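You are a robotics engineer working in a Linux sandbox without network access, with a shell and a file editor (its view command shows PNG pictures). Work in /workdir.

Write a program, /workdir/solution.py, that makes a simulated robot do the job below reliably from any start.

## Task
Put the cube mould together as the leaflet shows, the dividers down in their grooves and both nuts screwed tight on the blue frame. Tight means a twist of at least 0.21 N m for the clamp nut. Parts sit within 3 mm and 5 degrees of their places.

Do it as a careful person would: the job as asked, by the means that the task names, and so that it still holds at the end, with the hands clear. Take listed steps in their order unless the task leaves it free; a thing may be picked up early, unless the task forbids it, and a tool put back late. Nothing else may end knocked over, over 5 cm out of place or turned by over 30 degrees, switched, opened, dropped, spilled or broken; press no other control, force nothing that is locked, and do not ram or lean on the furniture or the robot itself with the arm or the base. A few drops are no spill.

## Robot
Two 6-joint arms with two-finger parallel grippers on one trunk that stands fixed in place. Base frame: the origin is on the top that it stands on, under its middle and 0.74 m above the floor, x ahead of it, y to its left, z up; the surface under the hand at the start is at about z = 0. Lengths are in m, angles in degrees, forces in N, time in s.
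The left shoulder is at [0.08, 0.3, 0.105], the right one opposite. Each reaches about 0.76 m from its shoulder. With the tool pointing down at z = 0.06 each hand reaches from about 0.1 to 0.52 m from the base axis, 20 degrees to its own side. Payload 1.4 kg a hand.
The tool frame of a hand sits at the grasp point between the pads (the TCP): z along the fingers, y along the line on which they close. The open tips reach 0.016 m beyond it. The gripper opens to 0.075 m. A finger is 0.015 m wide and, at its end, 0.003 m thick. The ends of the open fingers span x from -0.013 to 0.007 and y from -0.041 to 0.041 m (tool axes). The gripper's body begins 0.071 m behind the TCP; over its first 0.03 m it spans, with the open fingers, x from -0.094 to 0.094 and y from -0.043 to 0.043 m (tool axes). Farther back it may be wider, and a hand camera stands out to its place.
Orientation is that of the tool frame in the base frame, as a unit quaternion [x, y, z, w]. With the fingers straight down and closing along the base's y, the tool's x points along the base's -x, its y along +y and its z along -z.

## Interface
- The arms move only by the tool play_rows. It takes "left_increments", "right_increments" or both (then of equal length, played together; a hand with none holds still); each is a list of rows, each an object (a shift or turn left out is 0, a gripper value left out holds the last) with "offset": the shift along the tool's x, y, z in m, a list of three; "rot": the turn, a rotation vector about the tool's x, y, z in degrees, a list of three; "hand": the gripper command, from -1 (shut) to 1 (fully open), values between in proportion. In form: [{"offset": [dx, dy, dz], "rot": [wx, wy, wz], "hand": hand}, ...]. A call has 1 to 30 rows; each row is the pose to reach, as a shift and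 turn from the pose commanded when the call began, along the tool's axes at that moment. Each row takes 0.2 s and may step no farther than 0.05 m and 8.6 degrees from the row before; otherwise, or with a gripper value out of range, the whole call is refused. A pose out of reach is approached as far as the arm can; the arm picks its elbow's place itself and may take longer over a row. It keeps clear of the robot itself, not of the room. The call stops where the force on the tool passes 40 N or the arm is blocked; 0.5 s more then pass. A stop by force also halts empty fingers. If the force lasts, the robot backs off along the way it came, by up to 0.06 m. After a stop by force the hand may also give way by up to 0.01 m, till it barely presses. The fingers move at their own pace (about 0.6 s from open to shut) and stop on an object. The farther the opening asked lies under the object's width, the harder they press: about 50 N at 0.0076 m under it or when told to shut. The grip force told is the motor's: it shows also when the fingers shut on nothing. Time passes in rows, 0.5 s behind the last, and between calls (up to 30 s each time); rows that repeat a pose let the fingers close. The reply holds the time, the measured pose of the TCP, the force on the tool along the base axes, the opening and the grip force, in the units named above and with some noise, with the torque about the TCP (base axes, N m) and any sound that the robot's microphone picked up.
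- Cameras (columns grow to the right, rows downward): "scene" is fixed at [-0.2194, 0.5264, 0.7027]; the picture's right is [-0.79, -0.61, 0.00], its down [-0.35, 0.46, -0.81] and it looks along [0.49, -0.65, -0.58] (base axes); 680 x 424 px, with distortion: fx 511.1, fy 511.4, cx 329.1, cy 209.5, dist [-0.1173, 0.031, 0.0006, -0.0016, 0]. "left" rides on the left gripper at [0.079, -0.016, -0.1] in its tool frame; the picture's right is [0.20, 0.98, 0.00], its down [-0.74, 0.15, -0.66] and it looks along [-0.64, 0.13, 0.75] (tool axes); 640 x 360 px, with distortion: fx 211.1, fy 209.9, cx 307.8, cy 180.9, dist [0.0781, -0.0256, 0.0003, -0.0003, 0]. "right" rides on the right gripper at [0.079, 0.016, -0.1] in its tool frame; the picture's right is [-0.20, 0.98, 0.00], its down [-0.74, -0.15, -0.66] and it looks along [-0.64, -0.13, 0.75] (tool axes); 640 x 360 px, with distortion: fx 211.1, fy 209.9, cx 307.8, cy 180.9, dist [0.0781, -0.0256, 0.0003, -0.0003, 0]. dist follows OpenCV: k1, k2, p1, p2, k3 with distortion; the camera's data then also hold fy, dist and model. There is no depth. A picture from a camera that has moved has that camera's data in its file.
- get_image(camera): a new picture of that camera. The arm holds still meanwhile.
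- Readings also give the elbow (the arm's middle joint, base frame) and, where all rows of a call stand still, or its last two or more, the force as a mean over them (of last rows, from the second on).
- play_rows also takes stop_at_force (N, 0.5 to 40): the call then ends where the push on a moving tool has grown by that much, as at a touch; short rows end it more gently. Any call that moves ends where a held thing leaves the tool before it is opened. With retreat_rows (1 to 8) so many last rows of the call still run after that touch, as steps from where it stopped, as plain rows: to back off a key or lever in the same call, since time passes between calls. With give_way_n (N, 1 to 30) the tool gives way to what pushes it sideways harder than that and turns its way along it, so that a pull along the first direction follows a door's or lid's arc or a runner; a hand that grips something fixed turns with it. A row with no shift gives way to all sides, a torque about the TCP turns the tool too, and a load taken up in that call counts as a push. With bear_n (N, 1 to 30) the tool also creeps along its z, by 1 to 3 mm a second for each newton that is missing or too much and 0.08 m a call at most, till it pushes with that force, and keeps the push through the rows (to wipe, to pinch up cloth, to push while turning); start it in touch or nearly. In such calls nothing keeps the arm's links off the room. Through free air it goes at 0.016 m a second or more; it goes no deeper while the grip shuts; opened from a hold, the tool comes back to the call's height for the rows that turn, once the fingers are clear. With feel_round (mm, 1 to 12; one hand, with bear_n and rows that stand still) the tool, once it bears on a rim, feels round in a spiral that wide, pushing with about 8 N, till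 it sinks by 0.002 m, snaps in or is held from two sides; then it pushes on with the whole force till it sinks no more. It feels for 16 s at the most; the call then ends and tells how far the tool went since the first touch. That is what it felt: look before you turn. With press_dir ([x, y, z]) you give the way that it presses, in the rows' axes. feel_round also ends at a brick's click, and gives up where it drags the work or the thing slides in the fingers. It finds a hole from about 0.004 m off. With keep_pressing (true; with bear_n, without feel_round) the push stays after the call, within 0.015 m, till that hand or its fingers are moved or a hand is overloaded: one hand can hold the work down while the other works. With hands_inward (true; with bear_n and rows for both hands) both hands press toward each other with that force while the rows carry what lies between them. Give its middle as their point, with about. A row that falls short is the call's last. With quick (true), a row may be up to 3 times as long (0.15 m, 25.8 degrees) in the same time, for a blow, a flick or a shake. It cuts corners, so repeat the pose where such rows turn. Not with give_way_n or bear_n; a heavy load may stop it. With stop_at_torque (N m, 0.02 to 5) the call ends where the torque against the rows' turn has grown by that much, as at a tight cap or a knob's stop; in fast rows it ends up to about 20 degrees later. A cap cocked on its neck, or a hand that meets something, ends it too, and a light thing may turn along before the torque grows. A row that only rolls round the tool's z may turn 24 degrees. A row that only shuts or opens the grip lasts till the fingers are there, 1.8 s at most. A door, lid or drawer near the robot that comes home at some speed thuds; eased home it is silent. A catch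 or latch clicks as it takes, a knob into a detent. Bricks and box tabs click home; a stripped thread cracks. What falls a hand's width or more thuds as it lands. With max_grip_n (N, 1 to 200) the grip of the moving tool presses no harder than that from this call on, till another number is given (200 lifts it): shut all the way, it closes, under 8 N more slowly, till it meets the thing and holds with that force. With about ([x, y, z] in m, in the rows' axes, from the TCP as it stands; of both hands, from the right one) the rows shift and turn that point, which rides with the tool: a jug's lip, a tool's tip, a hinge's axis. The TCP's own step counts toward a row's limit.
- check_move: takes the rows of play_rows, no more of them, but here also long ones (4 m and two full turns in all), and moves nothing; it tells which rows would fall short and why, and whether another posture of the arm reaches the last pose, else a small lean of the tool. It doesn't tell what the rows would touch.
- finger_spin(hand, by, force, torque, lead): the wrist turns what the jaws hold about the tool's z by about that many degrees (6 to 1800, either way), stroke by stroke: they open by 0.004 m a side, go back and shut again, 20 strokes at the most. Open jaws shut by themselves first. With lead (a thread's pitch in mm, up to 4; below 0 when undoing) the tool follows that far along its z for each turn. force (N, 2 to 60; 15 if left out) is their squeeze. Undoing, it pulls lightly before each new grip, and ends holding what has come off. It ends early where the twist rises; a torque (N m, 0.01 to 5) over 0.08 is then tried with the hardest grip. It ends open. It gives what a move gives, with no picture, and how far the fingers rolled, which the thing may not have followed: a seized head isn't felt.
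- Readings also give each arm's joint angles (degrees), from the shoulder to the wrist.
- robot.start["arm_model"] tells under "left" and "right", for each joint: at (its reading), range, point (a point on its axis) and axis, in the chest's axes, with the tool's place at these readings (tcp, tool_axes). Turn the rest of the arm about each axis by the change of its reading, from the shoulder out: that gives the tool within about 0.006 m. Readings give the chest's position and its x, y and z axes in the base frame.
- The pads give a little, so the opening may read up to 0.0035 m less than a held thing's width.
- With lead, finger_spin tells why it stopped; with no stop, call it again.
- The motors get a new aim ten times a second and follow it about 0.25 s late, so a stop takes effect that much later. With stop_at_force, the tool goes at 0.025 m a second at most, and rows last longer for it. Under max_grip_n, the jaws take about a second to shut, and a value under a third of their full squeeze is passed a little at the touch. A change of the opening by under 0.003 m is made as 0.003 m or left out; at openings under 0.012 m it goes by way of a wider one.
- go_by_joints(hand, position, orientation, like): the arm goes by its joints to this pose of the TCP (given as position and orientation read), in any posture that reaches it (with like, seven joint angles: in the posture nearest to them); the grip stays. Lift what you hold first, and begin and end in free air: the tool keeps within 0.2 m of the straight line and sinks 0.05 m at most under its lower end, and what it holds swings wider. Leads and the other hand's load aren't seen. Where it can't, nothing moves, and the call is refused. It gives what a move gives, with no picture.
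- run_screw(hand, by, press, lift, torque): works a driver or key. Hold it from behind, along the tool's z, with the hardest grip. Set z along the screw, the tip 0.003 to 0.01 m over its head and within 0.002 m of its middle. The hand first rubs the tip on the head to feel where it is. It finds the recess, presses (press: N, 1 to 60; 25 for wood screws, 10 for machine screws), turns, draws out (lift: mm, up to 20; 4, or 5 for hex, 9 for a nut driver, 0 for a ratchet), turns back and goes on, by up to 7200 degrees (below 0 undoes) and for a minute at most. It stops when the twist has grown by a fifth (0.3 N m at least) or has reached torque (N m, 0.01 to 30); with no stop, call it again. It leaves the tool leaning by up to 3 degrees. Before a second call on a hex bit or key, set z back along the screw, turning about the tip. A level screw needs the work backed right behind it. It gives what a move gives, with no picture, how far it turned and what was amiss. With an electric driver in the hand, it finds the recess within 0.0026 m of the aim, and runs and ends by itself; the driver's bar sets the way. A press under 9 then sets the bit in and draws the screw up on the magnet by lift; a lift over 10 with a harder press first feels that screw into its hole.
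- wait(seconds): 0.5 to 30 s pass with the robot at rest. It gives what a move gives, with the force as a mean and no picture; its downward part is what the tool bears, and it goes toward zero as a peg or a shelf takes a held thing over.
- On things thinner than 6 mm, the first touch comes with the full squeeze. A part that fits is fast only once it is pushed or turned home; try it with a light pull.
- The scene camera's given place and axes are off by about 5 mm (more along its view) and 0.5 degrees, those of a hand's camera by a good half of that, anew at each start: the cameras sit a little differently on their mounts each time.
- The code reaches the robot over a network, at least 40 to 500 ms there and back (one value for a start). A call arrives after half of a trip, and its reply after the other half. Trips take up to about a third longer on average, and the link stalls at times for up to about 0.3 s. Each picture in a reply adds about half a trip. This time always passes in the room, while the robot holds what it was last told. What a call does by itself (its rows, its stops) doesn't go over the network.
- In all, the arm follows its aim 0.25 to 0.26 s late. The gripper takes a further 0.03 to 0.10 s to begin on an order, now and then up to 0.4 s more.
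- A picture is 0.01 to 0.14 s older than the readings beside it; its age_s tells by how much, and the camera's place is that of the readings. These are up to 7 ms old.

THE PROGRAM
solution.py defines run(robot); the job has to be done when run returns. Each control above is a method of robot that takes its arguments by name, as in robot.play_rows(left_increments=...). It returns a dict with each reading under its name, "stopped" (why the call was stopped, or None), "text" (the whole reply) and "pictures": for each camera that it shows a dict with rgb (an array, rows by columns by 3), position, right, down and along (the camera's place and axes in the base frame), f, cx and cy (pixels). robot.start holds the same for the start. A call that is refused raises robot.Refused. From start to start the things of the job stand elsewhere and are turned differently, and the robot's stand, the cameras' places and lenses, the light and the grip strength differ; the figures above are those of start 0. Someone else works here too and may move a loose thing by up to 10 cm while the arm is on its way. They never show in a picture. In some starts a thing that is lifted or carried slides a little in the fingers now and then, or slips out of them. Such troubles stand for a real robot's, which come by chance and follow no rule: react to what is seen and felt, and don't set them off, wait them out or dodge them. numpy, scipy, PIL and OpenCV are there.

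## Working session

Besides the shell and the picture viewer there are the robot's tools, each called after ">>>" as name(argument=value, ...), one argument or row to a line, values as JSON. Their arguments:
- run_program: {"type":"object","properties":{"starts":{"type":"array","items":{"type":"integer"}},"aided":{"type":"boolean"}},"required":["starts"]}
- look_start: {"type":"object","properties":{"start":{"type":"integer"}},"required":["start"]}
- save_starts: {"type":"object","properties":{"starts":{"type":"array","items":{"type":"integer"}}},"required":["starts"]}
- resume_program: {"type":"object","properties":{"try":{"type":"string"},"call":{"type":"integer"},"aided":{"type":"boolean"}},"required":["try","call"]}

Start 0 reads:
clock: 0.0
left_position: [0.3984, 0.2964, 0.1102]
left_orientation: [0.0, 1.0, -0.003, -0.01]
left_ft_force: [0.3, -0.1, -0.3]
left_moment: [0.01, 0.0, -0.03]
left_finger_gap: 0.075
left_finger_force: 0.1
left_joint angles: [0.4, 25.8, 0.0, 76.4, 79.0, 89.7, 0.4]
left_elbow: [0.195, 0.299, 0.343]
right_position: [0.397, -0.297, 0.1187]
right_orientation: [0.0, 1.0, 0.002, -0.017]
right_ft_force: [1.1, -0.8, 0.9]
right_moment: [-0.02, 0.01, -0.02]
right_finger_gap: 0.075
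right_finger_force: 0.0
right_joint angles: [0.4, 26.6, 0.0, 73.5, 82.0, 89.8, 0.4]
right_elbow: [0.198, -0.2989, 0.341]
chest position: [0.0001, -0.0001, 0.105]
chest axes: [[1.0, 0.0, 0.0], [0.0, 1.0, 0.0], [0.0, 0.0, 1.0]]
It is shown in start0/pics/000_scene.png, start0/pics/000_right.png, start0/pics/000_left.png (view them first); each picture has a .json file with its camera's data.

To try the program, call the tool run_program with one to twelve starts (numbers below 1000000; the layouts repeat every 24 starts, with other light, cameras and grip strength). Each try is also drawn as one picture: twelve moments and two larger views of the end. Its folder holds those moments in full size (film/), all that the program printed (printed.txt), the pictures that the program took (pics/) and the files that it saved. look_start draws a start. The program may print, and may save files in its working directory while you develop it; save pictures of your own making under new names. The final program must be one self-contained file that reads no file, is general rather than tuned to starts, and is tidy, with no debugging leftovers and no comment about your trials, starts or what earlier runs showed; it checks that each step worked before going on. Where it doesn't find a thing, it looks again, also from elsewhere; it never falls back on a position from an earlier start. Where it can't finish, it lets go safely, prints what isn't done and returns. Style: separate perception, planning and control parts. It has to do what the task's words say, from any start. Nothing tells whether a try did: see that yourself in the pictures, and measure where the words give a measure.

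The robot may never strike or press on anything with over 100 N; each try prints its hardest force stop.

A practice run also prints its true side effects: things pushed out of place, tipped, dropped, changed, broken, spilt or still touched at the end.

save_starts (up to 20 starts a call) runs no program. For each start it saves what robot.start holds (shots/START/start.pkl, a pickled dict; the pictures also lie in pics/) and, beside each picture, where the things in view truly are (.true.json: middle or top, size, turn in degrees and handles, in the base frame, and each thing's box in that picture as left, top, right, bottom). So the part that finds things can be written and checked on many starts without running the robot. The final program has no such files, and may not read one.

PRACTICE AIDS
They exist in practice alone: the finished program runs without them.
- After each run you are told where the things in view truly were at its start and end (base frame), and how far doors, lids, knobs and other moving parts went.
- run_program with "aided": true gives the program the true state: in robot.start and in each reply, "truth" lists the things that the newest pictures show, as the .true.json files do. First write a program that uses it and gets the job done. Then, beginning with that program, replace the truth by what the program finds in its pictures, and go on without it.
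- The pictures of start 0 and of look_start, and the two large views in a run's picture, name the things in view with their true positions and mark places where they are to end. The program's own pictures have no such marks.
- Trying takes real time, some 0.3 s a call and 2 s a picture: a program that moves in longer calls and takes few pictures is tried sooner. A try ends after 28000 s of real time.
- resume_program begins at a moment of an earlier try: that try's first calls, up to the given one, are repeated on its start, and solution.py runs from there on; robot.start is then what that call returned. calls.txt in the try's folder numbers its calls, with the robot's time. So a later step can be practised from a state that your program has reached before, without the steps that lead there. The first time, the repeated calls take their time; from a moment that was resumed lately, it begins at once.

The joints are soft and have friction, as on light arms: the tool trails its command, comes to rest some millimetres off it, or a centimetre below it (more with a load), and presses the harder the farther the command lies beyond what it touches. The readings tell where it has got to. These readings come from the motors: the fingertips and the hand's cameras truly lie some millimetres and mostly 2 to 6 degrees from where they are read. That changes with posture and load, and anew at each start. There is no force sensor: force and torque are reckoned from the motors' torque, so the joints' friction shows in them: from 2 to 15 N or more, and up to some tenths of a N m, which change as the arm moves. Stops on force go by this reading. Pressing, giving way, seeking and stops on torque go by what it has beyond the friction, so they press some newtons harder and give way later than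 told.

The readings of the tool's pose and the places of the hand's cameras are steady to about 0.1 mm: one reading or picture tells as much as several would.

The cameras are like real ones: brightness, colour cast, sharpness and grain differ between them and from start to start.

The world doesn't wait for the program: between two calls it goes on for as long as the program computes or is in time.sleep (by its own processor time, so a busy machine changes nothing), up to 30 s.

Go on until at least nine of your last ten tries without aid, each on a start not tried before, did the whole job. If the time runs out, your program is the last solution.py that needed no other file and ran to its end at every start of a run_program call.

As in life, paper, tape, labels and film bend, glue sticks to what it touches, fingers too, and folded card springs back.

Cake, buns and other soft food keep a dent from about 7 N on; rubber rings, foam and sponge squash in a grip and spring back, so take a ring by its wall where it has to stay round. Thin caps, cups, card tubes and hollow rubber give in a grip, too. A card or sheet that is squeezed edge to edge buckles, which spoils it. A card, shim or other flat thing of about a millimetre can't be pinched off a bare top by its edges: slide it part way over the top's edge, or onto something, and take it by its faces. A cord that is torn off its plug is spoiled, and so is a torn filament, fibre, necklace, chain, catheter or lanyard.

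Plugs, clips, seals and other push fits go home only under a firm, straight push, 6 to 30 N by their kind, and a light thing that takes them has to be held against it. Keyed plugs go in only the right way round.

```bash
cd /workdir; ls -laR . | head -50; cat start0/pics/*.json; nproc; free -g; python3 -c "import cv2, scipy, numpy; print(cv2.__version__, scipy.__version__, numpy.__version__)"; python3 --version
```

```text
.:
total 16
drwxr-xr-x  4 agent agent 4096 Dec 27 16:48 .
drwxr-xr-x 22 root  root  4096 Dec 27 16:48 ..
drwxr-xr-x  2 agent agent 4096 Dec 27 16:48 pics
drwxr-xr-x  3 agent agent 4096 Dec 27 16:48 start0

./pics:
total 8
drwxr-xr-x 2 agent agent 4096 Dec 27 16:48 .
drwxr-xr-x 4 agent agent 4096 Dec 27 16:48 ..

./start0:
total 12
drwxr-xr-x 3 agent agent 4096 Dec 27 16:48 .
drwxr-xr-x 4 agent agent 4096 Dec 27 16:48 ..
drwxr-xr-x 2 agent agent 4096 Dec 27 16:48 pics

./start0/pics:
total 948
drwxr-xr-x 2 agent agent   4096 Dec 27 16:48 .
drwxr-xr-x 3 agent agent   4096 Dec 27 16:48 ..
-rw-r--r-- 1 agent agent    276 Jan  1  1970 000_left.json
-rw-r--r-- 1 agent agent 306780 Jan  1  1970 000_left.png
-rw-r--r-- 1 agent agent    278 Jan  1  1970 000_right.json
-rw-r--r-- 1 agent agent 260793 Jan  1  1970 000_right.png
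-rw-r--r-- 1 agent agent    277 Jan  1  1970 000_scene.json
-rw-r--r-- 1 agent agent 377836 Jan  1  1970 000_scene.png
{"position": [0.3217, 0.2798, 0.2114], "right": [-0.2016, 0.9795, 0.0014], "down": [0.752, 0.1538, 0.6409], "along": [0.6276, 0.1302, -0.7675], "f": 211.1, "cx": 307.8, "cy": 180.9, "fy": 209.9, "dist": [0.0781, -0.0256, 0.0003, -0.0003, 0], "model": "radial", "age_s": 0.034}{"position": [0.3219, -0.2815, 0.2214], "right": [0.2036, 0.9791, -0.0013], "down": [0.7615, -0.1576, 0.6288], "along": [0.6154, -0.129, -0.7776], "f": 211.1, "cx": 307.8, "cy": 180.9, "fy": 209.9, "dist": [0.0781, -0.0256, 0.0003, -0.0003, 0], "model": "radial", "age_s": 0.03}{"position": [-0.2194, 0.5264, 0.7027], "right": [-0.7949, -0.6067, 0.0], "down": [-0.352, 0.4612, -0.8144], "along": [0.4941, -0.6474, -0.5802], "f": 511.1, "cx": 329.1, "cy": 209.5, "fy": 511.4, "dist": [-0.1173, 0.031, 0.0006, -0.0016, 0], "model": "radial", "age_s": 0.073}2
               total        used        free      shared  buff/cache   available
Mem:               3           0           3           0           0           3
Swap:              0           0           0
4.12.0 1.16.1 2.3.5
Python 3.13.15
```

View /workdir/start0/pics/000_scene.png

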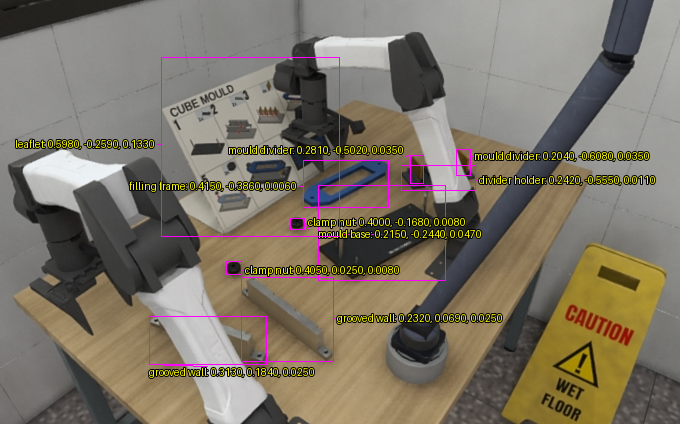

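View /workdir/start0/pics/000_left.png

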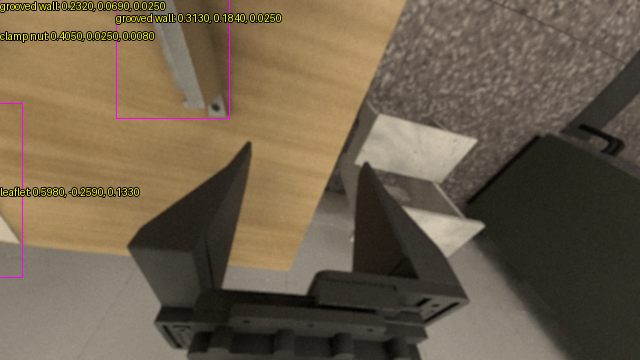

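View /workdir/start0/pics/000_right.png

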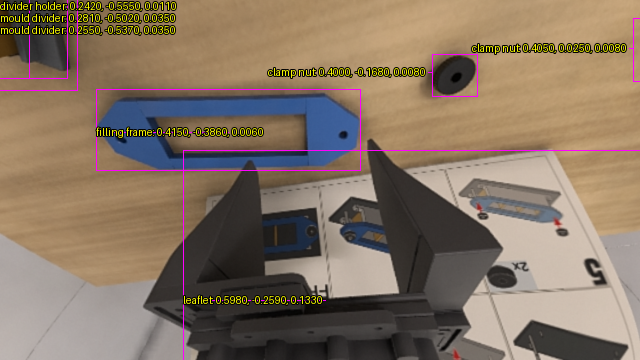

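>>> save_starts(
  starts=[0,1,2,3,4,5,6,7,8,9,10,11],
)

```text
shots/0: start.pkl, pics/000_scene.true.json, pics/000_right.true.json, pics/000_left.true.json
shots/1: start.pkl, pics/000_scene.true.json, pics/000_right.true.json, pics/000_left.true.json
shots/2: start.pkl, pics/000_scene.true.json, pics/000_right.true.json, pics/000_left.true.json
shots/3: start.pkl, pics/000_scene.true.json, pics/000_right.true.json, pics/000_left.true.json
shots/4: start.pkl, pics/000_scene.true.json, pics/000_right.true.json, pics/000_left.true.json
shots/5: start.pkl, pics/000_scene.true.json, pics/000_right.true.json, pics/000_left.true.json
shots/6: start.pkl, pics/000_scene.true.json, pics/000_right.true.json, pics/000_left.true.json
shots/7: start.pkl, pics/000_scene.true.json, pics/000_right.true.json, pics/000_left.true.json
shots/8: start.pkl, pics/000_scene.true.json, pics/000_right.true.json, pics/000_left.true.json
shots/9: start.pkl, pics/000_scene.true.json, pics/000_right.true.json, pics/000_left.true.json
shots/10: start.pkl, pics/000_scene.true.json, pics/000_right.true.json, pics/000_left.true.json
shots/11: start.pkl, pics/000_scene.true.json, pics/000_right.true.json, pics/000_left.true.json
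```

>>> look_start(
  start=1,
)

```text
clock: 0.0
left_position: [0.3974, 0.2963, 0.1072]
left_orientation: [-0.001, 1.0, -0.004, -0.012]
left_ft_force: [-0.2, -0.1, -0.4]
left_moment: [0.02, 0.0, 0.02]
left_finger_gap: 0.075
left_finger_force: 0.1
left_joint angles: [0.4, 25.8, 0.0, 77.1, 78.5, 89.6, 0.4]
left_elbow: [0.1951, 0.299, 0.3431]
right_position: [0.3972, -0.2968, 0.118]
right_orientation: [0.001, 1.0, 0.003, -0.017]
right_ft_force: [-0.7, 0.7, 0.4]
right_moment: [-0.01, 0.01, 0.0]
right_finger_gap: 0.075
right_finger_force: 0.1
right_joint angles: [0.3, 26.6, 0.0, 73.7, 81.8, 89.7, 0.4]
right_elbow: [0.198, -0.2989, 0.341]
chest position: [-0.0001, -0.0001, 0.1049]
chest axes: [[1.0, 0.0, 0.0], [0.0, 1.0, 0.0], [0.0, 0.0, 1.0]]
pictures: runs/002_start1/pics/000_scene.png, runs/002_start1/pics/000_right.png, runs/002_start1/pics/000_left.png
```

```bash
cd /workdir; ls shots/0 shots/0/pics runs runs/*; cat shots/0/pics/000_scene.true.json; echo; cat shots/0/pics/000_right.true.json; echo; python3 -c "
import pickle
d=pickle.load(open('shots/0/start.pkl','rb'))
for k,v in d.items():
    if k=='pictures':
        for c,p in v.items(): print(c,{kk:(vv.shape if kk=='rgb' else vv) for kk,vv in p.items()})
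    else: print(k,repr(v))
"
```

```text
runs:
002_start1

runs/002_start1:
pics

shots/0:
pics
start.pkl

shots/0/pics:
000_left.json
000_left.png
000_left.true.json
000_right.json
000_right.png
000_right.true.json
000_scene.json
000_scene.png
000_scene.true.json
{"time_s": 0.0, "things": [{"name": "mould base", "centre": [0.215, -0.244, 0.047], "size": [0.274, 0.116, 0.094], "yaw": -106.0, "tilt": 0, "foot_top_z": [0.0, 0.094], "box": [318, 185, 445, 280]}, {"name": "grooved wall", "centre": [0.313, 0.184, 0.025], "size": [0.23, 0.016, 0.05], "yaw": 15.0, "tilt": 0, "foot_top_z": [0.0, 0.05], "box": [149, 316, 266, 364]}, {"name": "grooved wall", "centre": [0.232, 0.069, 0.025], "size": [0.23, 0.016, 0.05], "yaw": -7.0, "tilt": 0, "foot_top_z": [0.0, 0.05], "box": [241, 277, 333, 361]}, {"name": "mould divider", "centre": [0.281, -0.502, 0.035], "size": [0.006, 0.057, 0.05], "yaw": -126.0, "tilt": 0, "foot_top_z": [0.01, 0.06], "box": [410, 155, 423, 183]}, {"name": "mould divider", "centre": [0.255, -0.537, 0.035], "size": [0.006, 0.057, 0.05], "yaw": -126.0, "tilt": 0, "foot_top_z": [0.01, 0.06]}, {"name": "mould divider", "centre": [0.204, -0.608, 0.035], "size": [0.006, 0.057, 0.05], "yaw": -126.0, "tilt": 0, "foot_top_z": [0.01, 0.06], "box": [456, 149, 470, 175]}, {"name": "filling frame", "centre": [0.415, -0.386, 0.006], "size": [0.272, 0.082, 0.012], "yaw": -100.0, "tilt": 0, "foot_top_z": [0.0, 0.012], "box": [303, 160, 388, 207]}, {"name": "clamp nut", "centre": [0.405, 0.025, 0.008], "size": [0.029, 0.029, 0.016], "yaw": -39.0, "tilt": 0, "foot_top_z": [0.0, 0.016], "box": [226, 261, 241, 274]}, {"name": "clamp nut", "centre": [0.4, -0.168, 0.008], "size": [0.029, 0.029, 0.016], "yaw": 137.0, "tilt": 0, "foot_top_z": [0.0, 0.016], "box": [290, 218, 304, 229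]}, {"name": "leaflet", "centre": [0.598, -0.259, 0.133], "size": [0.42, 0.193, 0.265], "yaw": -91.0, "tilt": 0, "foot_top_z": [0.0, 0.265], "box": [161, 57, 339, 236]}, {"name": "divider holder", "centre": [0.242, -0.555, 0.011], "size": [0.18, 0.076, 0.022], "yaw": -126.0, "tilt": 0, "foot_top_z": [0.0, 0.022], "box": [401, 165, 475, 190]}]}
{"time_s": 0.0, "things": [{"name": "mould base", "centre": [0.215, -0.244, 0.047], "size": [0.274, 0.116, 0.094], "yaw": -106.0, "tilt": 0, "foot_top_z": [0.0, 0.094]}, {"name": "grooved wall", "centre": [0.313, 0.184, 0.025], "size": [0.23, 0.016, 0.05], "yaw": 15.0, "tilt": 0, "foot_top_z": [0.0, 0.05]}, {"name": "grooved wall", "centre": [0.232, 0.069, 0.025], "size": [0.23, 0.016, 0.05], "yaw": -7.0, "tilt": 0, "foot_top_z": [0.0, 0.05]}, {"name": "mould divider", "centre": [0.281, -0.502, 0.035], "size": [0.006, 0.057, 0.05], "yaw": -126.0, "tilt": 0, "foot_top_z": [0.01, 0.06], "box": [-60, -42, 29, 78]}, {"name": "mould divider", "centre": [0.255, -0.537, 0.035], "size": [0.006, 0.057, 0.05], "yaw": -126.0, "tilt": 0, "foot_top_z": [0.01, 0.06], "box": [-42, -36, 67, 78]}, {"name": "mould divider", "centre": [0.204, -0.608, 0.035], "size": [0.006, 0.057, 0.05], "yaw": -126.0, "tilt": 0, "foot_top_z": [0.01, 0.06]}, {"name": "filling frame", "centre": [0.415, -0.386, 0.006], "size": [0.272, 0.082, 0.012], "yaw": -100.0, "tilt": 0, "foot_top_z": [0.0, 0.012], "box": [96, 89, 360, 170]}, {"name": "clamp nut", "centre": [0.405, 0.025, 0.008], "size": [0.029, 0.029, 0.016], "yaw": -39.0, "tilt": 0, "foot_top_z": [0.0, 0.016], "box": [633, 18, 662, 81]}, {"name": "clamp nut", "centre": [0.4, -0.168, 0.008], "size": [0.029, 0.029, 0.016], "yaw": 137.0, "tilt": 0, "foot_top_z": [0.0, 0.016], "box": [432, 54, 477, 96]}, {"name": "leaflet",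 "centre": [0.598, -0.259, 0.133], "size": [0.42, 0.193, 0.265], "yaw": -91.0, "tilt": 0, "foot_top_z": [0.0, 0.265], "box": [183, 150, 681, 449]}, {"name": "divider holder", "centre": [0.242, -0.555, 0.011], "size": [0.18, 0.076, 0.022], "yaw": -126.0, "tilt": 0, "foot_top_z": [0.0, 0.022], "box": [-61, -80, 77, 90]}]}
stopped None
text 'clock: 0.0\nleft_position: [0.3984, 0.2964, 0.1102]\nleft_orientation: [0.0, 1.0, -0.003, -0.01]\nleft_ft_force: [0.3, -0.1, -0.3]\nleft_moment: [0.01, 0.0, -0.03]\nleft_finger_gap: 0.075\nleft_finger_force: 0.1\nleft_joint angles: [0.4, 25.8, 0.0, 76.4, 79.0, 89.7, 0.4]\nleft_elbow: [0.195, 0.299, 0.343]\nright_position: [0.397, -0.297, 0.1187]\nright_orientation: [0.0, 1.0, 0.002, -0.017]\nright_ft_force: [1.1, -0.8, 0.9]\nright_moment: [-0.02, 0.01, -0.02]\nright_finger_gap: 0.075\nright_finger_force: 0.0\nright_joint angles: [0.4, 26.6, 0.0, 73.5, 82.0, 89.8, 0.4]\nright_elbow: [0.198, -0.2989, 0.341]\nchest position: [0.0001, -0.0001, 0.105]\nchest axes: [[1.0, 0.0, 0.0], [0.0, 1.0, 0.0], [0.0, 0.0, 1.0]]'
clock 0.0
left_position [0.3984, 0.2964, 0.1102]
left_orientation [0.0, 1.0, -0.003, -0.01]
left_ft_force [0.3, -0.1, -0.3]
left_moment [0.01, 0.0, -0.03]
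left_finger_gap 0.075
left_finger_force 0.1
left_joint angles [0.4, 25.8, 0.0, 76.4, 79.0, 89.7, 0.4]
left_elbow [0.195, 0.299, 0.343]
right_position [0.397, -0.297, 0.1187]
right_orientation [0.0, 1.0, 0.002, -0.017]
right_ft_force [1.1, -0.8, 0.9]
right_moment [-0.02, 0.01, -0.02]
right_finger_gap 0.075
right_finger_force 0.0
right_joint angles [0.4, 26.6, 0.0, 73.5, 82.0, 89.8, 0.4]
right_elbow [0.198, -0.2989, 0.341]
chest position [0.0001, -0.0001, 0.105]
chest axes [[1.0, 0.0, 0.0], [0.0, 1.0, 0.0], [0.0, 0.0, 1.0]]
scene {'position': array([-0.2194,  0.5264,  0.7027]), 'right': array([-0.7949, -0.6067,  0.    ]), 'down': array([-0.352 ,  0.4612, -0.8144]), 'along': array([ 0.4941, -0.6474, -0.5802]), 'f': 511.1, 'cx': 329.1, 'cy': 209.5, 'fy': 511.4, 'dist': array([-0.1173,  0.031 ,  0.0006, -0.0016,  0.    ]), 'model': 'radial', 'age_s': 0.073, 'rgb': (424, 680, 3)}
right {'position': array([ 0.3219, -0.2815,  0.2214]), 'right': array([ 0.2036,  0.9791, -0.0013]), 'down': array([ 0.7615, -0.1576,  0.6288]), 'along': array([ 0.6154, -0.129 , -0.7776]), 'f': 211.1, 'cx': 307.8, 'cy': 180.9, 'fy': 209.9, 'dist': array([ 0.0781, -0.0256,  0.0003, -0.0003,  0.    ]), 'model': 'radial', 'age_s': 0.03, 'rgb': (360, 640, 3)}
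left {'position': array([0.3217, 0.2798, 0.2114]), 'right': array([-0.2016,  0.9795,  0.0014]), 'down': array([0.752 , 0.1538, 0.6409]), 'along': array([ 0.6276,  0.1302, -0.7675]), 'f': 211.1, 'cx': 307.8, 'cy': 180.9, 'fy': 209.9, 'dist': array([ 0.0781, -0.0256,  0.0003, -0.0003,  0.    ]), 'model': 'radial', 'age_s': 0.034, 'rgb': (360, 640, 3)}
arm_model {'left': {'at': [0.42, 25.83, 0.0, 76.35, 78.95, 89.72, 0.38], 'range': [[-148.0, 173.0], [-88.0, 118.0], [0.0, 0.0], [2.0, 175.0], [-88.0, 88.0], [2.0, 178.0], [-118.0, 118.0]], 'point': [[0.06, 0.3, -0.0409], [0.08, 0.2998, 0.0], [0.08, 0.2998, 0.0], [0.195, 0.299, 0.2377], [0.4471, 0.2972, 0.2446], [0.4852, 0.2969, 0.1699], [0.445, 0.297, 0.1353]], 'axis': [[0.0, 0.0, -1.0], [0.0073, 1.0, 0.0], [0.0, 0.0, 0.0], [0.0073, 1.0, 0.0], [0.0073, 1.0, 0.0], [0.9998, -0.0073, -0.0198], [0.0198, 0.0048, 0.9998]], 'slides': [False, False, False, False, False, False, False], 'tcp': [0.3984, 0.2964, 0.0052], 'tool_axes': [[-0.9998, 0.0006, 0.0198], [0.0005, 1.0, -0.0048], [-0.0198, -0.0048, -0.9998]]}, 'right': {'at': [0.38, 26.55, 0.0, 73.5, 81.97, 89.77, 0.36], 'range': [[-148.0, 173.0], [-88.0, 118.0], [0.0, 0.0], [2.0, 175.0], [-88.0, 88.0], [2.0, 178.0], [-118.0, 118.0]], 'point': [[0.06, -0.3, -0.0409], [0.08, -0.2998, 0.0], [0.08, -0.2998, 0.0], [0.198, -0.2991, 0.2362], [0.4497, -0.2974, 0.2525], [0.4866, -0.2972, 0.1771], [0.4459, -0.2973, 0.1433]], 'axis': [[0.0, 0.0, 1.0], [-0.0066, 1.0, 0.0], [0.0, 0.0, 0.0], [-0.0066, 1.0, 0.0], [-0.0066, 1.0, 0.0], [-0.9994, -0.0066, 0.0354], [-0.0354, 0.0037, -0.9994]], 'slides': [False, False, False, False, False, False, False], 'tcp': [0.3972, -0.2968, 0.0139], 'tool_axes': [[-0.9994, -0.0003, 0.0354], [-0.0002, 1.0, 0.0038], [-0.0354, 0.0037, -0.9994]]}}
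```

View /workdir/runs/002_start1/pics/000_scene.png

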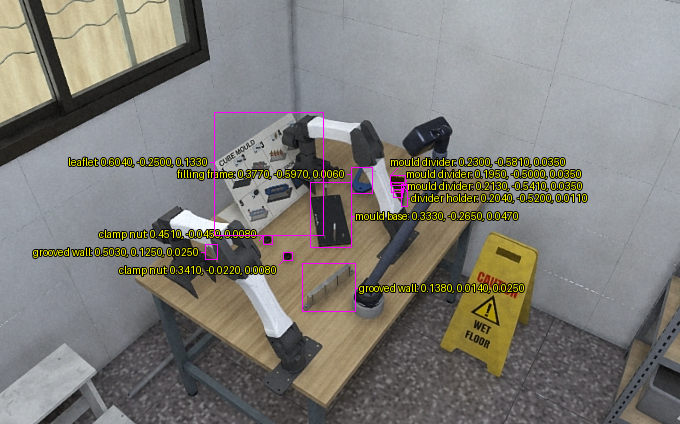

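>>> save_starts(
  starts=[12,13,14,15,16,17,18,19,20,21,22,23],
)

```text
shots/12: start.pkl, pics/000_scene.true.json, pics/000_right.true.json, pics/000_left.true.json
shots/13: start.pkl, pics/000_scene.true.json, pics/000_right.true.json, pics/000_left.true.json
shots/14: start.pkl, pics/000_scene.true.json, pics/000_right.true.json, pics/000_left.true.json
shots/15: start.pkl, pics/000_scene.true.json, pics/000_right.true.json, pics/000_left.true.json
shots/16: start.pkl, pics/000_scene.true.json, pics/000_right.true.json, pics/000_left.true.json
shots/17: start.pkl, pics/000_scene.true.json, pics/000_right.true.json, pics/000_left.true.json
shots/18: start.pkl, pics/000_scene.true.json, pics/000_right.true.json, pics/000_left.true.json
shots/19: start.pkl, pics/000_scene.true.json, pics/000_right.true.json, pics/000_left.true.json
shots/20: start.pkl, pics/000_scene.true.json, pics/000_right.true.json, pics/000_left.true.json
shots/21: start.pkl, pics/000_scene.true.json, pics/000_right.true.json, pics/000_left.true.json
shots/22: start.pkl, pics/000_scene.true.json, pics/000_right.true.json, pics/000_left.true.json
shots/23: start.pkl, pics/000_scene.true.json, pics/000_right.true.json, pics/000_left.true.json
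```

```bash
cd /workdir; sleep 5; cat > tools_show.py <<'E'
import json,pickle,numpy as np
for s in range(24):
    t=json.load(open(f'shots/{s}/pics/000_scene.true.json'))
    d=pickle.load(open(f'shots/{s}/start.pkl','rb'))
    p=d['pictures']['scene']
    print('start',s,'scene',p['position'],p['along'],p['f'],p['rgb'].shape,'hand f',d['pictures']['left']['f'],d['pictures']['left']['rgb'].shape, d['left_position'],d['right_position'], d['chest position'])
    for th in t['things']:
        print('   ',th['name'],th['centre'],th['size'],th['yaw'],th['tilt'], 'box' in th)
E
python3 tools_show.py | head -150
```

```text
start 0 scene [-0.2194  0.5264  0.7027] [ 0.4941 -0.6474 -0.5802] 511.1 (424, 680, 3) hand f 211.1 (360, 640, 3) [0.3984, 0.2964, 0.1102] [0.397, -0.297, 0.1187] [0.0001, -0.0001, 0.105]
    mould base [0.215, -0.244, 0.047] [0.274, 0.116, 0.094] -106.0 0 True
    grooved wall [0.313, 0.184, 0.025] [0.23, 0.016, 0.05] 15.0 0 True
    grooved wall [0.232, 0.069, 0.025] [0.23, 0.016, 0.05] -7.0 0 True
    mould divider [0.281, -0.502, 0.035] [0.006, 0.057, 0.05] -126.0 0 True
    mould divider [0.255, -0.537, 0.035] [0.006, 0.057, 0.05] -126.0 0 False
    mould divider [0.204, -0.608, 0.035] [0.006, 0.057, 0.05] -126.0 0 True
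    filling frame [0.415, -0.386, 0.006] [0.272, 0.082, 0.012] -100.0 0 True
    clamp nut [0.405, 0.025, 0.008] [0.029, 0.029, 0.016] -39.0 0 True
    clamp nut [0.4, -0.168, 0.008] [0.029, 0.029, 0.016] 137.0 0 True
    leaflet [0.598, -0.259, 0.133] [0.42, 0.193, 0.265] -91.0 0 True
    divider holder [0.242, -0.555, 0.011] [0.18, 0.076, 0.022] -126.0 0 True
start 1 scene [-0.5279  0.9406  1.3037] [ 0.4354 -0.6235 -0.6494] 528.4 (424, 680, 3) hand f 211.1 (360, 640, 3) [0.3974, 0.2963, 0.1072] [0.3972, -0.2968, 0.118] [-0.0001, -0.0001, 0.1049]
    mould base [0.333, -0.265, 0.047] [0.274, 0.116, 0.094] 133.0 0 True
    grooved wall [0.503, 0.125, 0.025] [0.23, 0.016, 0.05] -15.0 0 True
    grooved wall [0.138, 0.014, 0.025] [0.23, 0.016, 0.05] -99.0 0 True
    mould divider [0.195, -0.5, 0.035] [0.006, 0.057, 0.05] -67.0 0 True
    mould divider [0.213, -0.541, 0.035] [0.006, 0.057, 0.05] -67.0 0 True
    mould divider [0.23, -0.581, 0.035] [0.006, 0.057, 0.05] -67.0 0 True
    filling frame [0.377, -0.597, 0.006] [0.272, 0.082, 0.012] -72.0 0 True
    clamp nut [0.451, -0.045, 0.008] [0.029, 0.029, 0.016] -11.0 0 True
    clamp nut [0.341, -0.022, 0.008] [0.029, 0.029, 0.016] 24.0 0 True
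    leaflet [0.604, -0.25, 0.133] [0.42, 0.193, 0.265] -90.0 0 True
    divider holder [0.204, -0.52, 0.011] [0.18, 0.076, 0.022] -67.0 0 True
start 2 scene [-0.5123  0.1861  1.2311] [ 0.6014  0.0351 -0.7982] 528.4 (424, 680, 3) hand f 211.1 (360, 640, 3) [0.3968, 0.2962, 0.1175] [0.3985, -0.2967, 0.1253] [0.0001, -0.0001, 0.1053]
    mould base [0.395, 0.221, 0.047] [0.274, 0.116, 0.094] 22.0 0 True
    grooved wall [0.707, 0.228, 0.025] [0.23, 0.016, 0.05] 153.0 0 True
    grooved wall [0.495, 0.543, 0.025] [0.23, 0.016, 0.05] -175.0 0 True
    mould divider [0.219, 0.097, 0.035] [0.006, 0.057, 0.05] -132.0 0 True
    mould divider [0.19, 0.064, 0.035] [0.006, 0.057, 0.05] -132.0 0 True
    mould divider [0.16, 0.031, 0.035] [0.006, 0.057, 0.05] -132.0 0 True
    mould divider [0.131, -0.001, 0.035] [0.006, 0.057, 0.05] -132.0 0 True
    filling frame [0.202, -0.123, 0.006] [0.272, 0.082, 0.012] -135.0 0 True
    clamp nut [0.33, 0.384, 0.008] [0.029, 0.029, 0.016] 43.0 0 True
    clamp nut [0.586, 0.324, 0.008] [0.029, 0.029, 0.016] 46.0 0 False
    leaflet [0.535, -0.027, 0.133] [0.42, 0.193, 0.265] -138.0 0 True
    divider holder [0.175, 0.048, 0.011] [0.18, 0.076, 0.022] -132.0 0 True
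start 3 scene [-0.676   0.6437  0.8959] [ 0.639  -0.5602 -0.527 ] 528.4 (424, 680, 3) hand f 211.1 (360, 640, 3) [0.3961, 0.2967, 0.1086] [0.3984, -0.2971, 0.1171] [-0.0, -0.0002, 0.1052]
    mould base [0.274, -0.324, 0.047] [0.274, 0.116, 0.094] 8.0 0 True
    grooved wall [0.444, 0.089, 0.025] [0.23, 0.016, 0.05] -39.0 0 True
    grooved wall [0.145, 0.009, 0.025] [0.23, 0.016, 0.05] -70.0 0 True
    mould divider [0.18, -0.465, 0.035] [0.006, 0.057, 0.05] -66.0 0 True
    mould divider [0.197, -0.505, 0.035] [0.006, 0.057, 0.05] -66.0 0 True
    mould divider [0.215, -0.546, 0.035] [0.006, 0.057, 0.05] -66.0 0 True
    mould divider [0.233, -0.586, 0.035] [0.006, 0.057, 0.05] -66.0 0 True
    filling frame [0.528, -0.602, 0.006] [0.272, 0.082, 0.012] -39.0 0 True
    clamp nut [0.38, -0.145, 0.008] [0.029, 0.029, 0.016] -175.0 0 True
    clamp nut [0.386, -0.196, 0.008] [0.029, 0.029, 0.016] 111.0 0 True
    leaflet [0.604, -0.253, 0.133] [0.42, 0.193, 0.265] -88.0 0 True
    divider holder [0.206, -0.525, 0.011] [0.18, 0.076, 0.022] -66.0 0 True
start 4 scene [-0.3295 -0.7673  0.6896] [ 0.6353  0.5435 -0.5486] 528.4 (424, 680, 3) hand f 211.1 (360, 640, 3) [0.3964, 0.2965, 0.1094] [0.3976, -0.2963, 0.1176] [-0.0002, 0.0, 0.105]
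    mould base [0.238, -0.1, 0.047] [0.274, 0.116, 0.094] 157.0 0 True
    grooved wall [0.351, 0.144, 0.025] [0.23, 0.016, 0.05] -119.0 0 True
    grooved wall [0.229, 0.213, 0.025] [0.23, 0.016, 0.05] 104.0 0 True
    mould divider [0.256, -0.283, 0.035] [0.006, 0.057, 0.05] -81.0 0 True
    mould divider [0.263, -0.326, 0.035] [0.006, 0.057, 0.05] -81.0 0 True
    mould divider [0.27, -0.37, 0.035] [0.006, 0.057, 0.05] -81.0 0 True
    mould divider [0.276, -0.413, 0.035] [0.006, 0.057, 0.05] -81.0 0 True
    filling frame [0.42, -0.514, 0.006] [0.272, 0.082, 0.012] -176.0 0 True
    clamp nut [0.52, 0.211, 0.008] [0.029, 0.029, 0.016] 15.0 0 True
    clamp nut [0.091, 0.128, 0.008] [0.029, 0.029, 0.016] 178.0 0 True
    divider holder [0.266, -0.348, 0.011] [0.18, 0.076, 0.022] -81.0 0 True
    leaflet [0.546, -0.078, 0.133] [0.42, 0.193, 0.265] -93.0 0 True
start 5 scene [-0.3301  0.4163  0.8929] [ 0.439  -0.5505 -0.7101] 508.4 (424, 680, 3) hand f 211.1 (360, 640, 3) [0.3978, 0.2965, 0.1099] [0.3974, -0.2963, 0.1176] [-0.0, -0.0001, 0.105]
    mould base [0.311, -0.266, 0.047] [0.274, 0.116, 0.094] 131.0 0 True
    grooved wall [0.488, 0.106, 0.025] [0.23, 0.016, 0.05] 170.0 0 True
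    grooved wall [0.127, 0.086, 0.025] [0.23, 0.016, 0.05] 86.0 0 True
    mould divider [0.196, -0.483, 0.035] [0.006, 0.057, 0.05] -124.0 0 True
    mould divider [0.172, -0.519, 0.035] [0.006, 0.057, 0.05] -124.0 0 True
    mould divider [0.147, -0.556, 0.035] [0.006, 0.057, 0.05] -124.0 0 True
    mould divider [0.123, -0.593, 0.035] [0.006, 0.057, 0.05] -124.0 0 True
    filling frame [0.465, -0.593, 0.006] [0.272, 0.082, 0.012] 26.0 0 True
    clamp nut [0.287, -0.021, 0.008] [0.029, 0.029, 0.016] 34.0 0 True
    clamp nut [0.269, -0.081, 0.008] [0.029, 0.029, 0.016] -156.0 0 True
    leaflet [0.567, -0.242, 0.133] [0.42, 0.193, 0.265] -90.0 0 True
    divider holder [0.16, -0.538, 0.011] [0.18, 0.076, 0.022] -124.0 0 True
start 6 scene [-0.1898 -0.6175  0.9715] [ 0.4058  0.4197 -0.8119] 468.7 (424, 680, 3) hand f 211.1 (360, 640, 3) [0.3971, 0.297, 0.1086] [0.1872, -0.528, 0.1175] [-0.0001, -0.0, 0.105]
    mould base [0.255, -0.07, 0.047] [0.274, 0.116, 0.094] -76.0 0 True
    grooved wall [0.405, 0.237, 0.025] [0.23, 0.016, 0.05] 169.0 0 True
    grooved wall [0.231, 0.258, 0.025] [0.23, 0.016, 0.05] -88.0 0 True
    mould divider [0.231, -0.303, 0.035] [0.006, 0.057, 0.05] -113.0 0 True
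    mould divider [0.213, -0.343, 0.035] [0.006, 0.057, 0.05] -113.0 0 True
    mould divider [0.196, -0.384, 0.035] [0.006, 0.057, 0.05] -113.0 0 True
    mould divider [0.179, -0.424, 0.035] [0.006, 0.057, 0.05] -113.0 0 True
    filling frame [0.504, -0.424, 0.006] [0.272, 0.082, 0.012] -143.0 0 True
    clamp nut [0.156, 0.138, 0.008] [0.029, 0.029, 0.016] -92.0 0 True
    clamp nut [0.387, -0.049, 0.008] [0.029, 0.029, 0.016] -168.0 0 True
    divider holder [0.205, -0.364, 0.011] [0.18, 0.076, 0.022] -113.0 0 True
    leaflet [0.605, -0.058, 0.133] [0.42, 0.193, 0.265] -89.0 0 True
start 7 scene [-0.1196  0.6568  1.2291] [ 0.244  -0.4943 -0.8343] 528.4 (424, 680, 3) hand f 211.1 (360, 640, 3) [0.3975, 0.2972, 0.1099] [0.398, -0.2965, 0.118] [-0.0, -0.0001, 0.1051]
    mould base [0.304, -0.065, 0.047] [0.274, 0.116, 0.094] -95.0 0 True
    grooved wall [0.232, 0.256, 0.025] [0.23, 0.016, 0.05] 85.0 0 True
    grooved wall [0.44, 0.267, 0.025] [0.23, 0.016, 0.05] -4.0 0 True
    mould divider [0.232, -0.255, 0.035] [0.006, 0.057, 0.05] -103.0 0 True
    mould divider [0.222, -0.298, 0.035] [0.006, 0.057, 0.05] -103.0 0 True
    mould divider [0.212, -0.341, 0.035] [0.006, 0.057, 0.05] -103.0 0 True
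    mould divider [0.202, -0.384, 0.035] [0.006, 0.057, 0.05] -103.0 0 True
    filling frame [0.374, -0.45, 0.006] [0.272, 0.082, 0.012] -92.0 0 True
    clamp nut [0.409, -0.094, 0.008] [0.029, 0.029, 0.016] 112.0 0 True
    clamp nut [0.091, 0.116, 0.008] [0.029, 0.029, 0.016] 162.0 0 True
    divider holder [0.217, -0.32, 0.011] [0.18, 0.076, 0.022] -103.0 0 True
    leaflet [0.601, -0.037, 0.133] [0.42, 0.193, 0.265] -93.0 0 True
start 8 scene [-0.538   1.2895  1.0467] [ 0.4665 -0.705  -0.5342] 528.4 (424, 680, 3) hand f 211.1 (360, 640, 3) [0.3974, 0.2963, 0.11] [0.3976, -0.2968, 0.1185] [-0.0, 0.0, 0.1051]
    mould base [0.242, 0.115, 0.047] [0.274, 0.116, 0.094] 160.0 0 True
    grooved wall [0.449, 0.169, 0.025] [0.23, 0.016, 0.05] 97.0 0 True
    grooved wall [0.253, 0.383, 0.025] [0.23, 0.016, 0.05] 4.0 0 True
    mould divider [0.26, -0.171, 0.035] [0.006, 0.057, 0.05] -90.0 0 True
    mould divider [0.261, -0.215, 0.035] [0.006, 0.057, 0.05] -90.0 0 True
    mould divider [0.261, -0.259, 0.035] [0.006, 0.057, 0.05] -90.0 0 True
    mould divider [0.261, -0.303, 0.035] [0.006, 0.057, 0.05] -90.0 0 True
    filling frame [0.456, -0.366, 0.006] [0.272, 0.082, 0.012] 138.0 0 True
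    clamp nut [0.506, 0.409, 0.008] [0.029, 0.029, 0.016] 156.0 0 True
    clamp nut [0.361, 0.312, 0.008] [0.029, 0.029, 0.016] 3.0 0 True
    divider holder [0.261, -0.237, 0.011] [0.18, 0.076, 0.022] -90.0 0 True
    leaflet [0.601, 0.147, 0.133] [0.42, 0.193, 0.265] -88.0 0 True
start 9 scene [-0.4207  1.1029  1.5129] [ 0.3398 -0.5707 -0.7475] 528.4 (424, 680, 3) hand f 211.1 (360, 640, 3) [0.3985, 0.2965, 0.1116] [0.3972, -0.2969, 0.1184] [-0.0001, -0.0, 0.1048]
    mould base [0.239, -0.02, 0.047] [0.274, 0.116, 0.094] 83.0 0 True
    grooved wall [0.369, 0.382, 0.025] [0.23, 0.016, 0.05] 113.0 0 True
    grooved wall [0.109, 0.064, 0.025] [0.23, 0.016, 0.05] 95.0 0 True
    mould divider [0.231, -0.216, 0.035] [0.006, 0.057, 0.05] -73.0 0 True
    mould divider [0.243, -0.258, 0.035] [0.006, 0.057, 0.05] -73.0 0 True
    mould divider [0.256, -0.301, 0.035] [0.006, 0.057, 0.05] -73.0 0 True
    mould divider [0.268, -0.343, 0.035] [0.006, 0.057, 0.05] -73.0 0 True
    filling frame [0.458, -0.369, 0.006] [0.272, 0.082, 0.012] -71.0 0 True
    clamp nut [0.233, 0.213, 0.008] [0.029, 0.029, 0.016] -41.0 0 True
    clamp nut [0.403, 0.089, 0.008] [0.029, 0.029, 0.016] -95.0 0 False
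    divider holder [0.249, -0.279, 0.011] [0.18, 0.076, 0.022] -73.0 0 True
    leaflet [0.559, 0.001, 0.133] [0.42, 0.193, 0.265] -90.0 0 True
start 10 scene [-0.2582 -0.6746  0.711 ] [ 0.5891  0.5397 -0.6014] 528.4 (424, 680, 3) hand f 211.1 (360, 640, 3) [0.3975, 0.2973, 0.1075] [0.3985, -0.2966, 0.1164] [0.0001, -0.0001, 0.1051]
    mould base [0.295, -0.058, 0.047] [0.274, 0.116, 0.094] 72.0 0 True
    grooved wall [0.42, 0.206, 0.025] [0.23, 0.016, 0.05] 89.0 0 True
    grooved wall [0.217, 0.229, 0.025] [0.23, 0.016, 0.05] -106.0 0 True
    mould divider [0.264, -0.302, 0.035] [0.006, 0.057, 0.05] -95.0 0 True
    mould divider [0.26, -0.346, 0.035] [0.006, 0.057, 0.05] -95.0 0 True
    mould divider [0.257, -0.39, 0.035] [0.006, 0.057, 0.05] -95.0 0 True
    mould divider [0.253, -0.433, 0.035] [0.006, 0.057, 0.05] -95.0 0 True
    filling frame [0.468, -0.38, 0.006] [0.272, 0.082, 0.012] -3.0 0 True
    clamp nut [0.309, 0.149, 0.008] [0.029, 0.029, 0.016] 120.0 0 True
    clamp nut [0.546, 0.235, 0.008] [0.029, 0.029, 0.016] 31.0 0 True
    divider holder [0.259, -0.368, 0.011] [0.18, 0.076, 0.022] -95.0 0 True
    leaflet [0.572, -0.098, 0.133] [0.42, 0.193, 0.265] -92.0 0 True
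start 11 scene [-0.4299 -0.7412  0.7414] [ 0.6438  0.5157 -0.5654] 486.6 (424, 680, 3) hand f 211.1 (360, 640, 3) [0.3965, 0.2964, 0.11] [0.1875, -0.6296, 0.1172] [-0.0001, 0.0001, 0.1051]
    mould base [0.296, -0.095, 0.047] [0.274, 0.116, 0.094] 101.0 0 True
    grooved wall [0.454, 0.23, 0.025] [0.23, 0.016, 0.05] -162.0 0 True
    grooved wall [0.223, 0.252, 0.025] [0.23, 0.016, 0.05] -88.0 0 True
    mould divider [0.153, -0.394, 0.035] [0.006, 0.057, 0.05] -59.0 0 True
    mould divider [0.176, -0.432, 0.035] [0.006, 0.057, 0.05] -59.0 0 True
    mould divider [0.198, -0.47, 0.035] [0.006, 0.057, 0.05] -59.0 0 True
    mould divider [0.22, -0.508, 0.035] [0.006, 0.057, 0.05] -59.0 0 True
    filling frame [0.388, -0.564, 0.006] [0.272, 0.082, 0.012] -90.0 0 TrueTraceback (most recent call last):
  File "/workdir/tools_show.py", line 8, in <module>
    print('   ',th['name'],th['centre'],th['size'],th['yaw'],th['tilt'], 'box' in th)
    ~~~~~^^^^^^^^^^^^^^^^^^^^^^^^^^^^^^^^^^^^^^^^^^^^^^^^^^^^^^^^^^^^^^^^^^^^^^^^^^^^
BrokenPipeError: [Errno 32] Broken pipe
```

```bash
cd /workdir; cat > tools_show.py <<'E'
import json,pickle,numpy as np, cv2
import matplotlib
E
python3 -c "import matplotlib; print(matplotlib.__version__)"; pip list 2>/dev/null; which gcc g++ cc
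cat > tools_show.py <<'E'
import json,pickle,numpy as np, cv2
ims=[]
for s in range(24):
    d=pickle.load(open(f'shots/{s}/start.pkl','rb'))
    im=d['pictures']['scene']['rgb'][:,:,::-1].copy()
    cv2.putText(im,str(s),(5,25),0,0.8,(0,0,255),2)
    ims.append(im)
for k in range(4):
    m=np.vstack([np.hstack(ims[k*6+i*2:k*6+i*2+2]) for i in range(3)])
    cv2.imwrite(f'pics/scenes{k}.png',m)
# top down plans
pl=[]
for s in range(24):
    things={}
    for c in ['scene','left','right']:
        t=json.load(open(f'shots/{s}/pics/000_{c}.true.json'))
        for th in t['things']: things[(th['name'],tuple(th['centre']))]=th
    im=np.full((240,400,3),255,np.uint8)
    P=lambda x,y:(int(200-y*250),int(220-x*250))
    for th in things.values():
        a=np.radians(th['yaw']);R=np.array([[np.cos(a),-np.sin(a)],[np.sin(a),np.cos(a)]])
        c=np.array(th['centre'][:2]);h=np.array(th['size'][:2])/2
        pts=[P(*(c+R@(h*k))) for k in [(1,1),(1,-1),(-1,-1),(-1,1)]]
        col={'mould base':(0,0,0),'grooved wall':(0,150,0),'filling frame':(255,0,0),'clamp nut':(0,0,255),'mould divider':(0,150,200)}.get(th['name'],(150,150,150))
        cv2.polylines(im,[np.array(pts)],True,col,1)
        if th['name'] in('grooved wall','mould base'):
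            cv2.line(im,P(*c),P(*(c+R@np.array([0,0.04]))),col,1)
    for y in(0.3,-0.3): cv2.circle(im,P(0.06,y),8,(0,0,0),1)
    cv2.circle(im,P(0,0),8,(0,0,0),1)
    cv2.putText(im,str(s),(5,25),0,0.8,(0,0,255),2)
    cv2.rectangle(im,(0,0),(399,239),(0,0,0),1)
    pl.append(im)
cv2.imwrite('pics/plans.png',np.vstack([np.hstack(pl[i*4:i*4+4]) for i in range(6)]))
E
python3 tools_show.py
```

```text
Traceback (most recent call last):
  File "<string>", line 1, in <module>
    import matplotlib; print(matplotlib.__version__)
    ^^^^^^^^^^^^^^^^^
ModuleNotFoundError: No module named 'matplotlib'
which: no gcc in (/usr/local/sbin:/usr/local/bin:/usr/sbin:/usr/bin:/sbin:/bin)
which: no g++ in (/usr/local/sbin:/usr/local/bin:/usr/sbin:/usr/bin:/sbin:/bin)
which: no cc in (/usr/local/sbin:/usr/local/bin:/usr/sbin:/usr/bin:/sbin:/bin)
```

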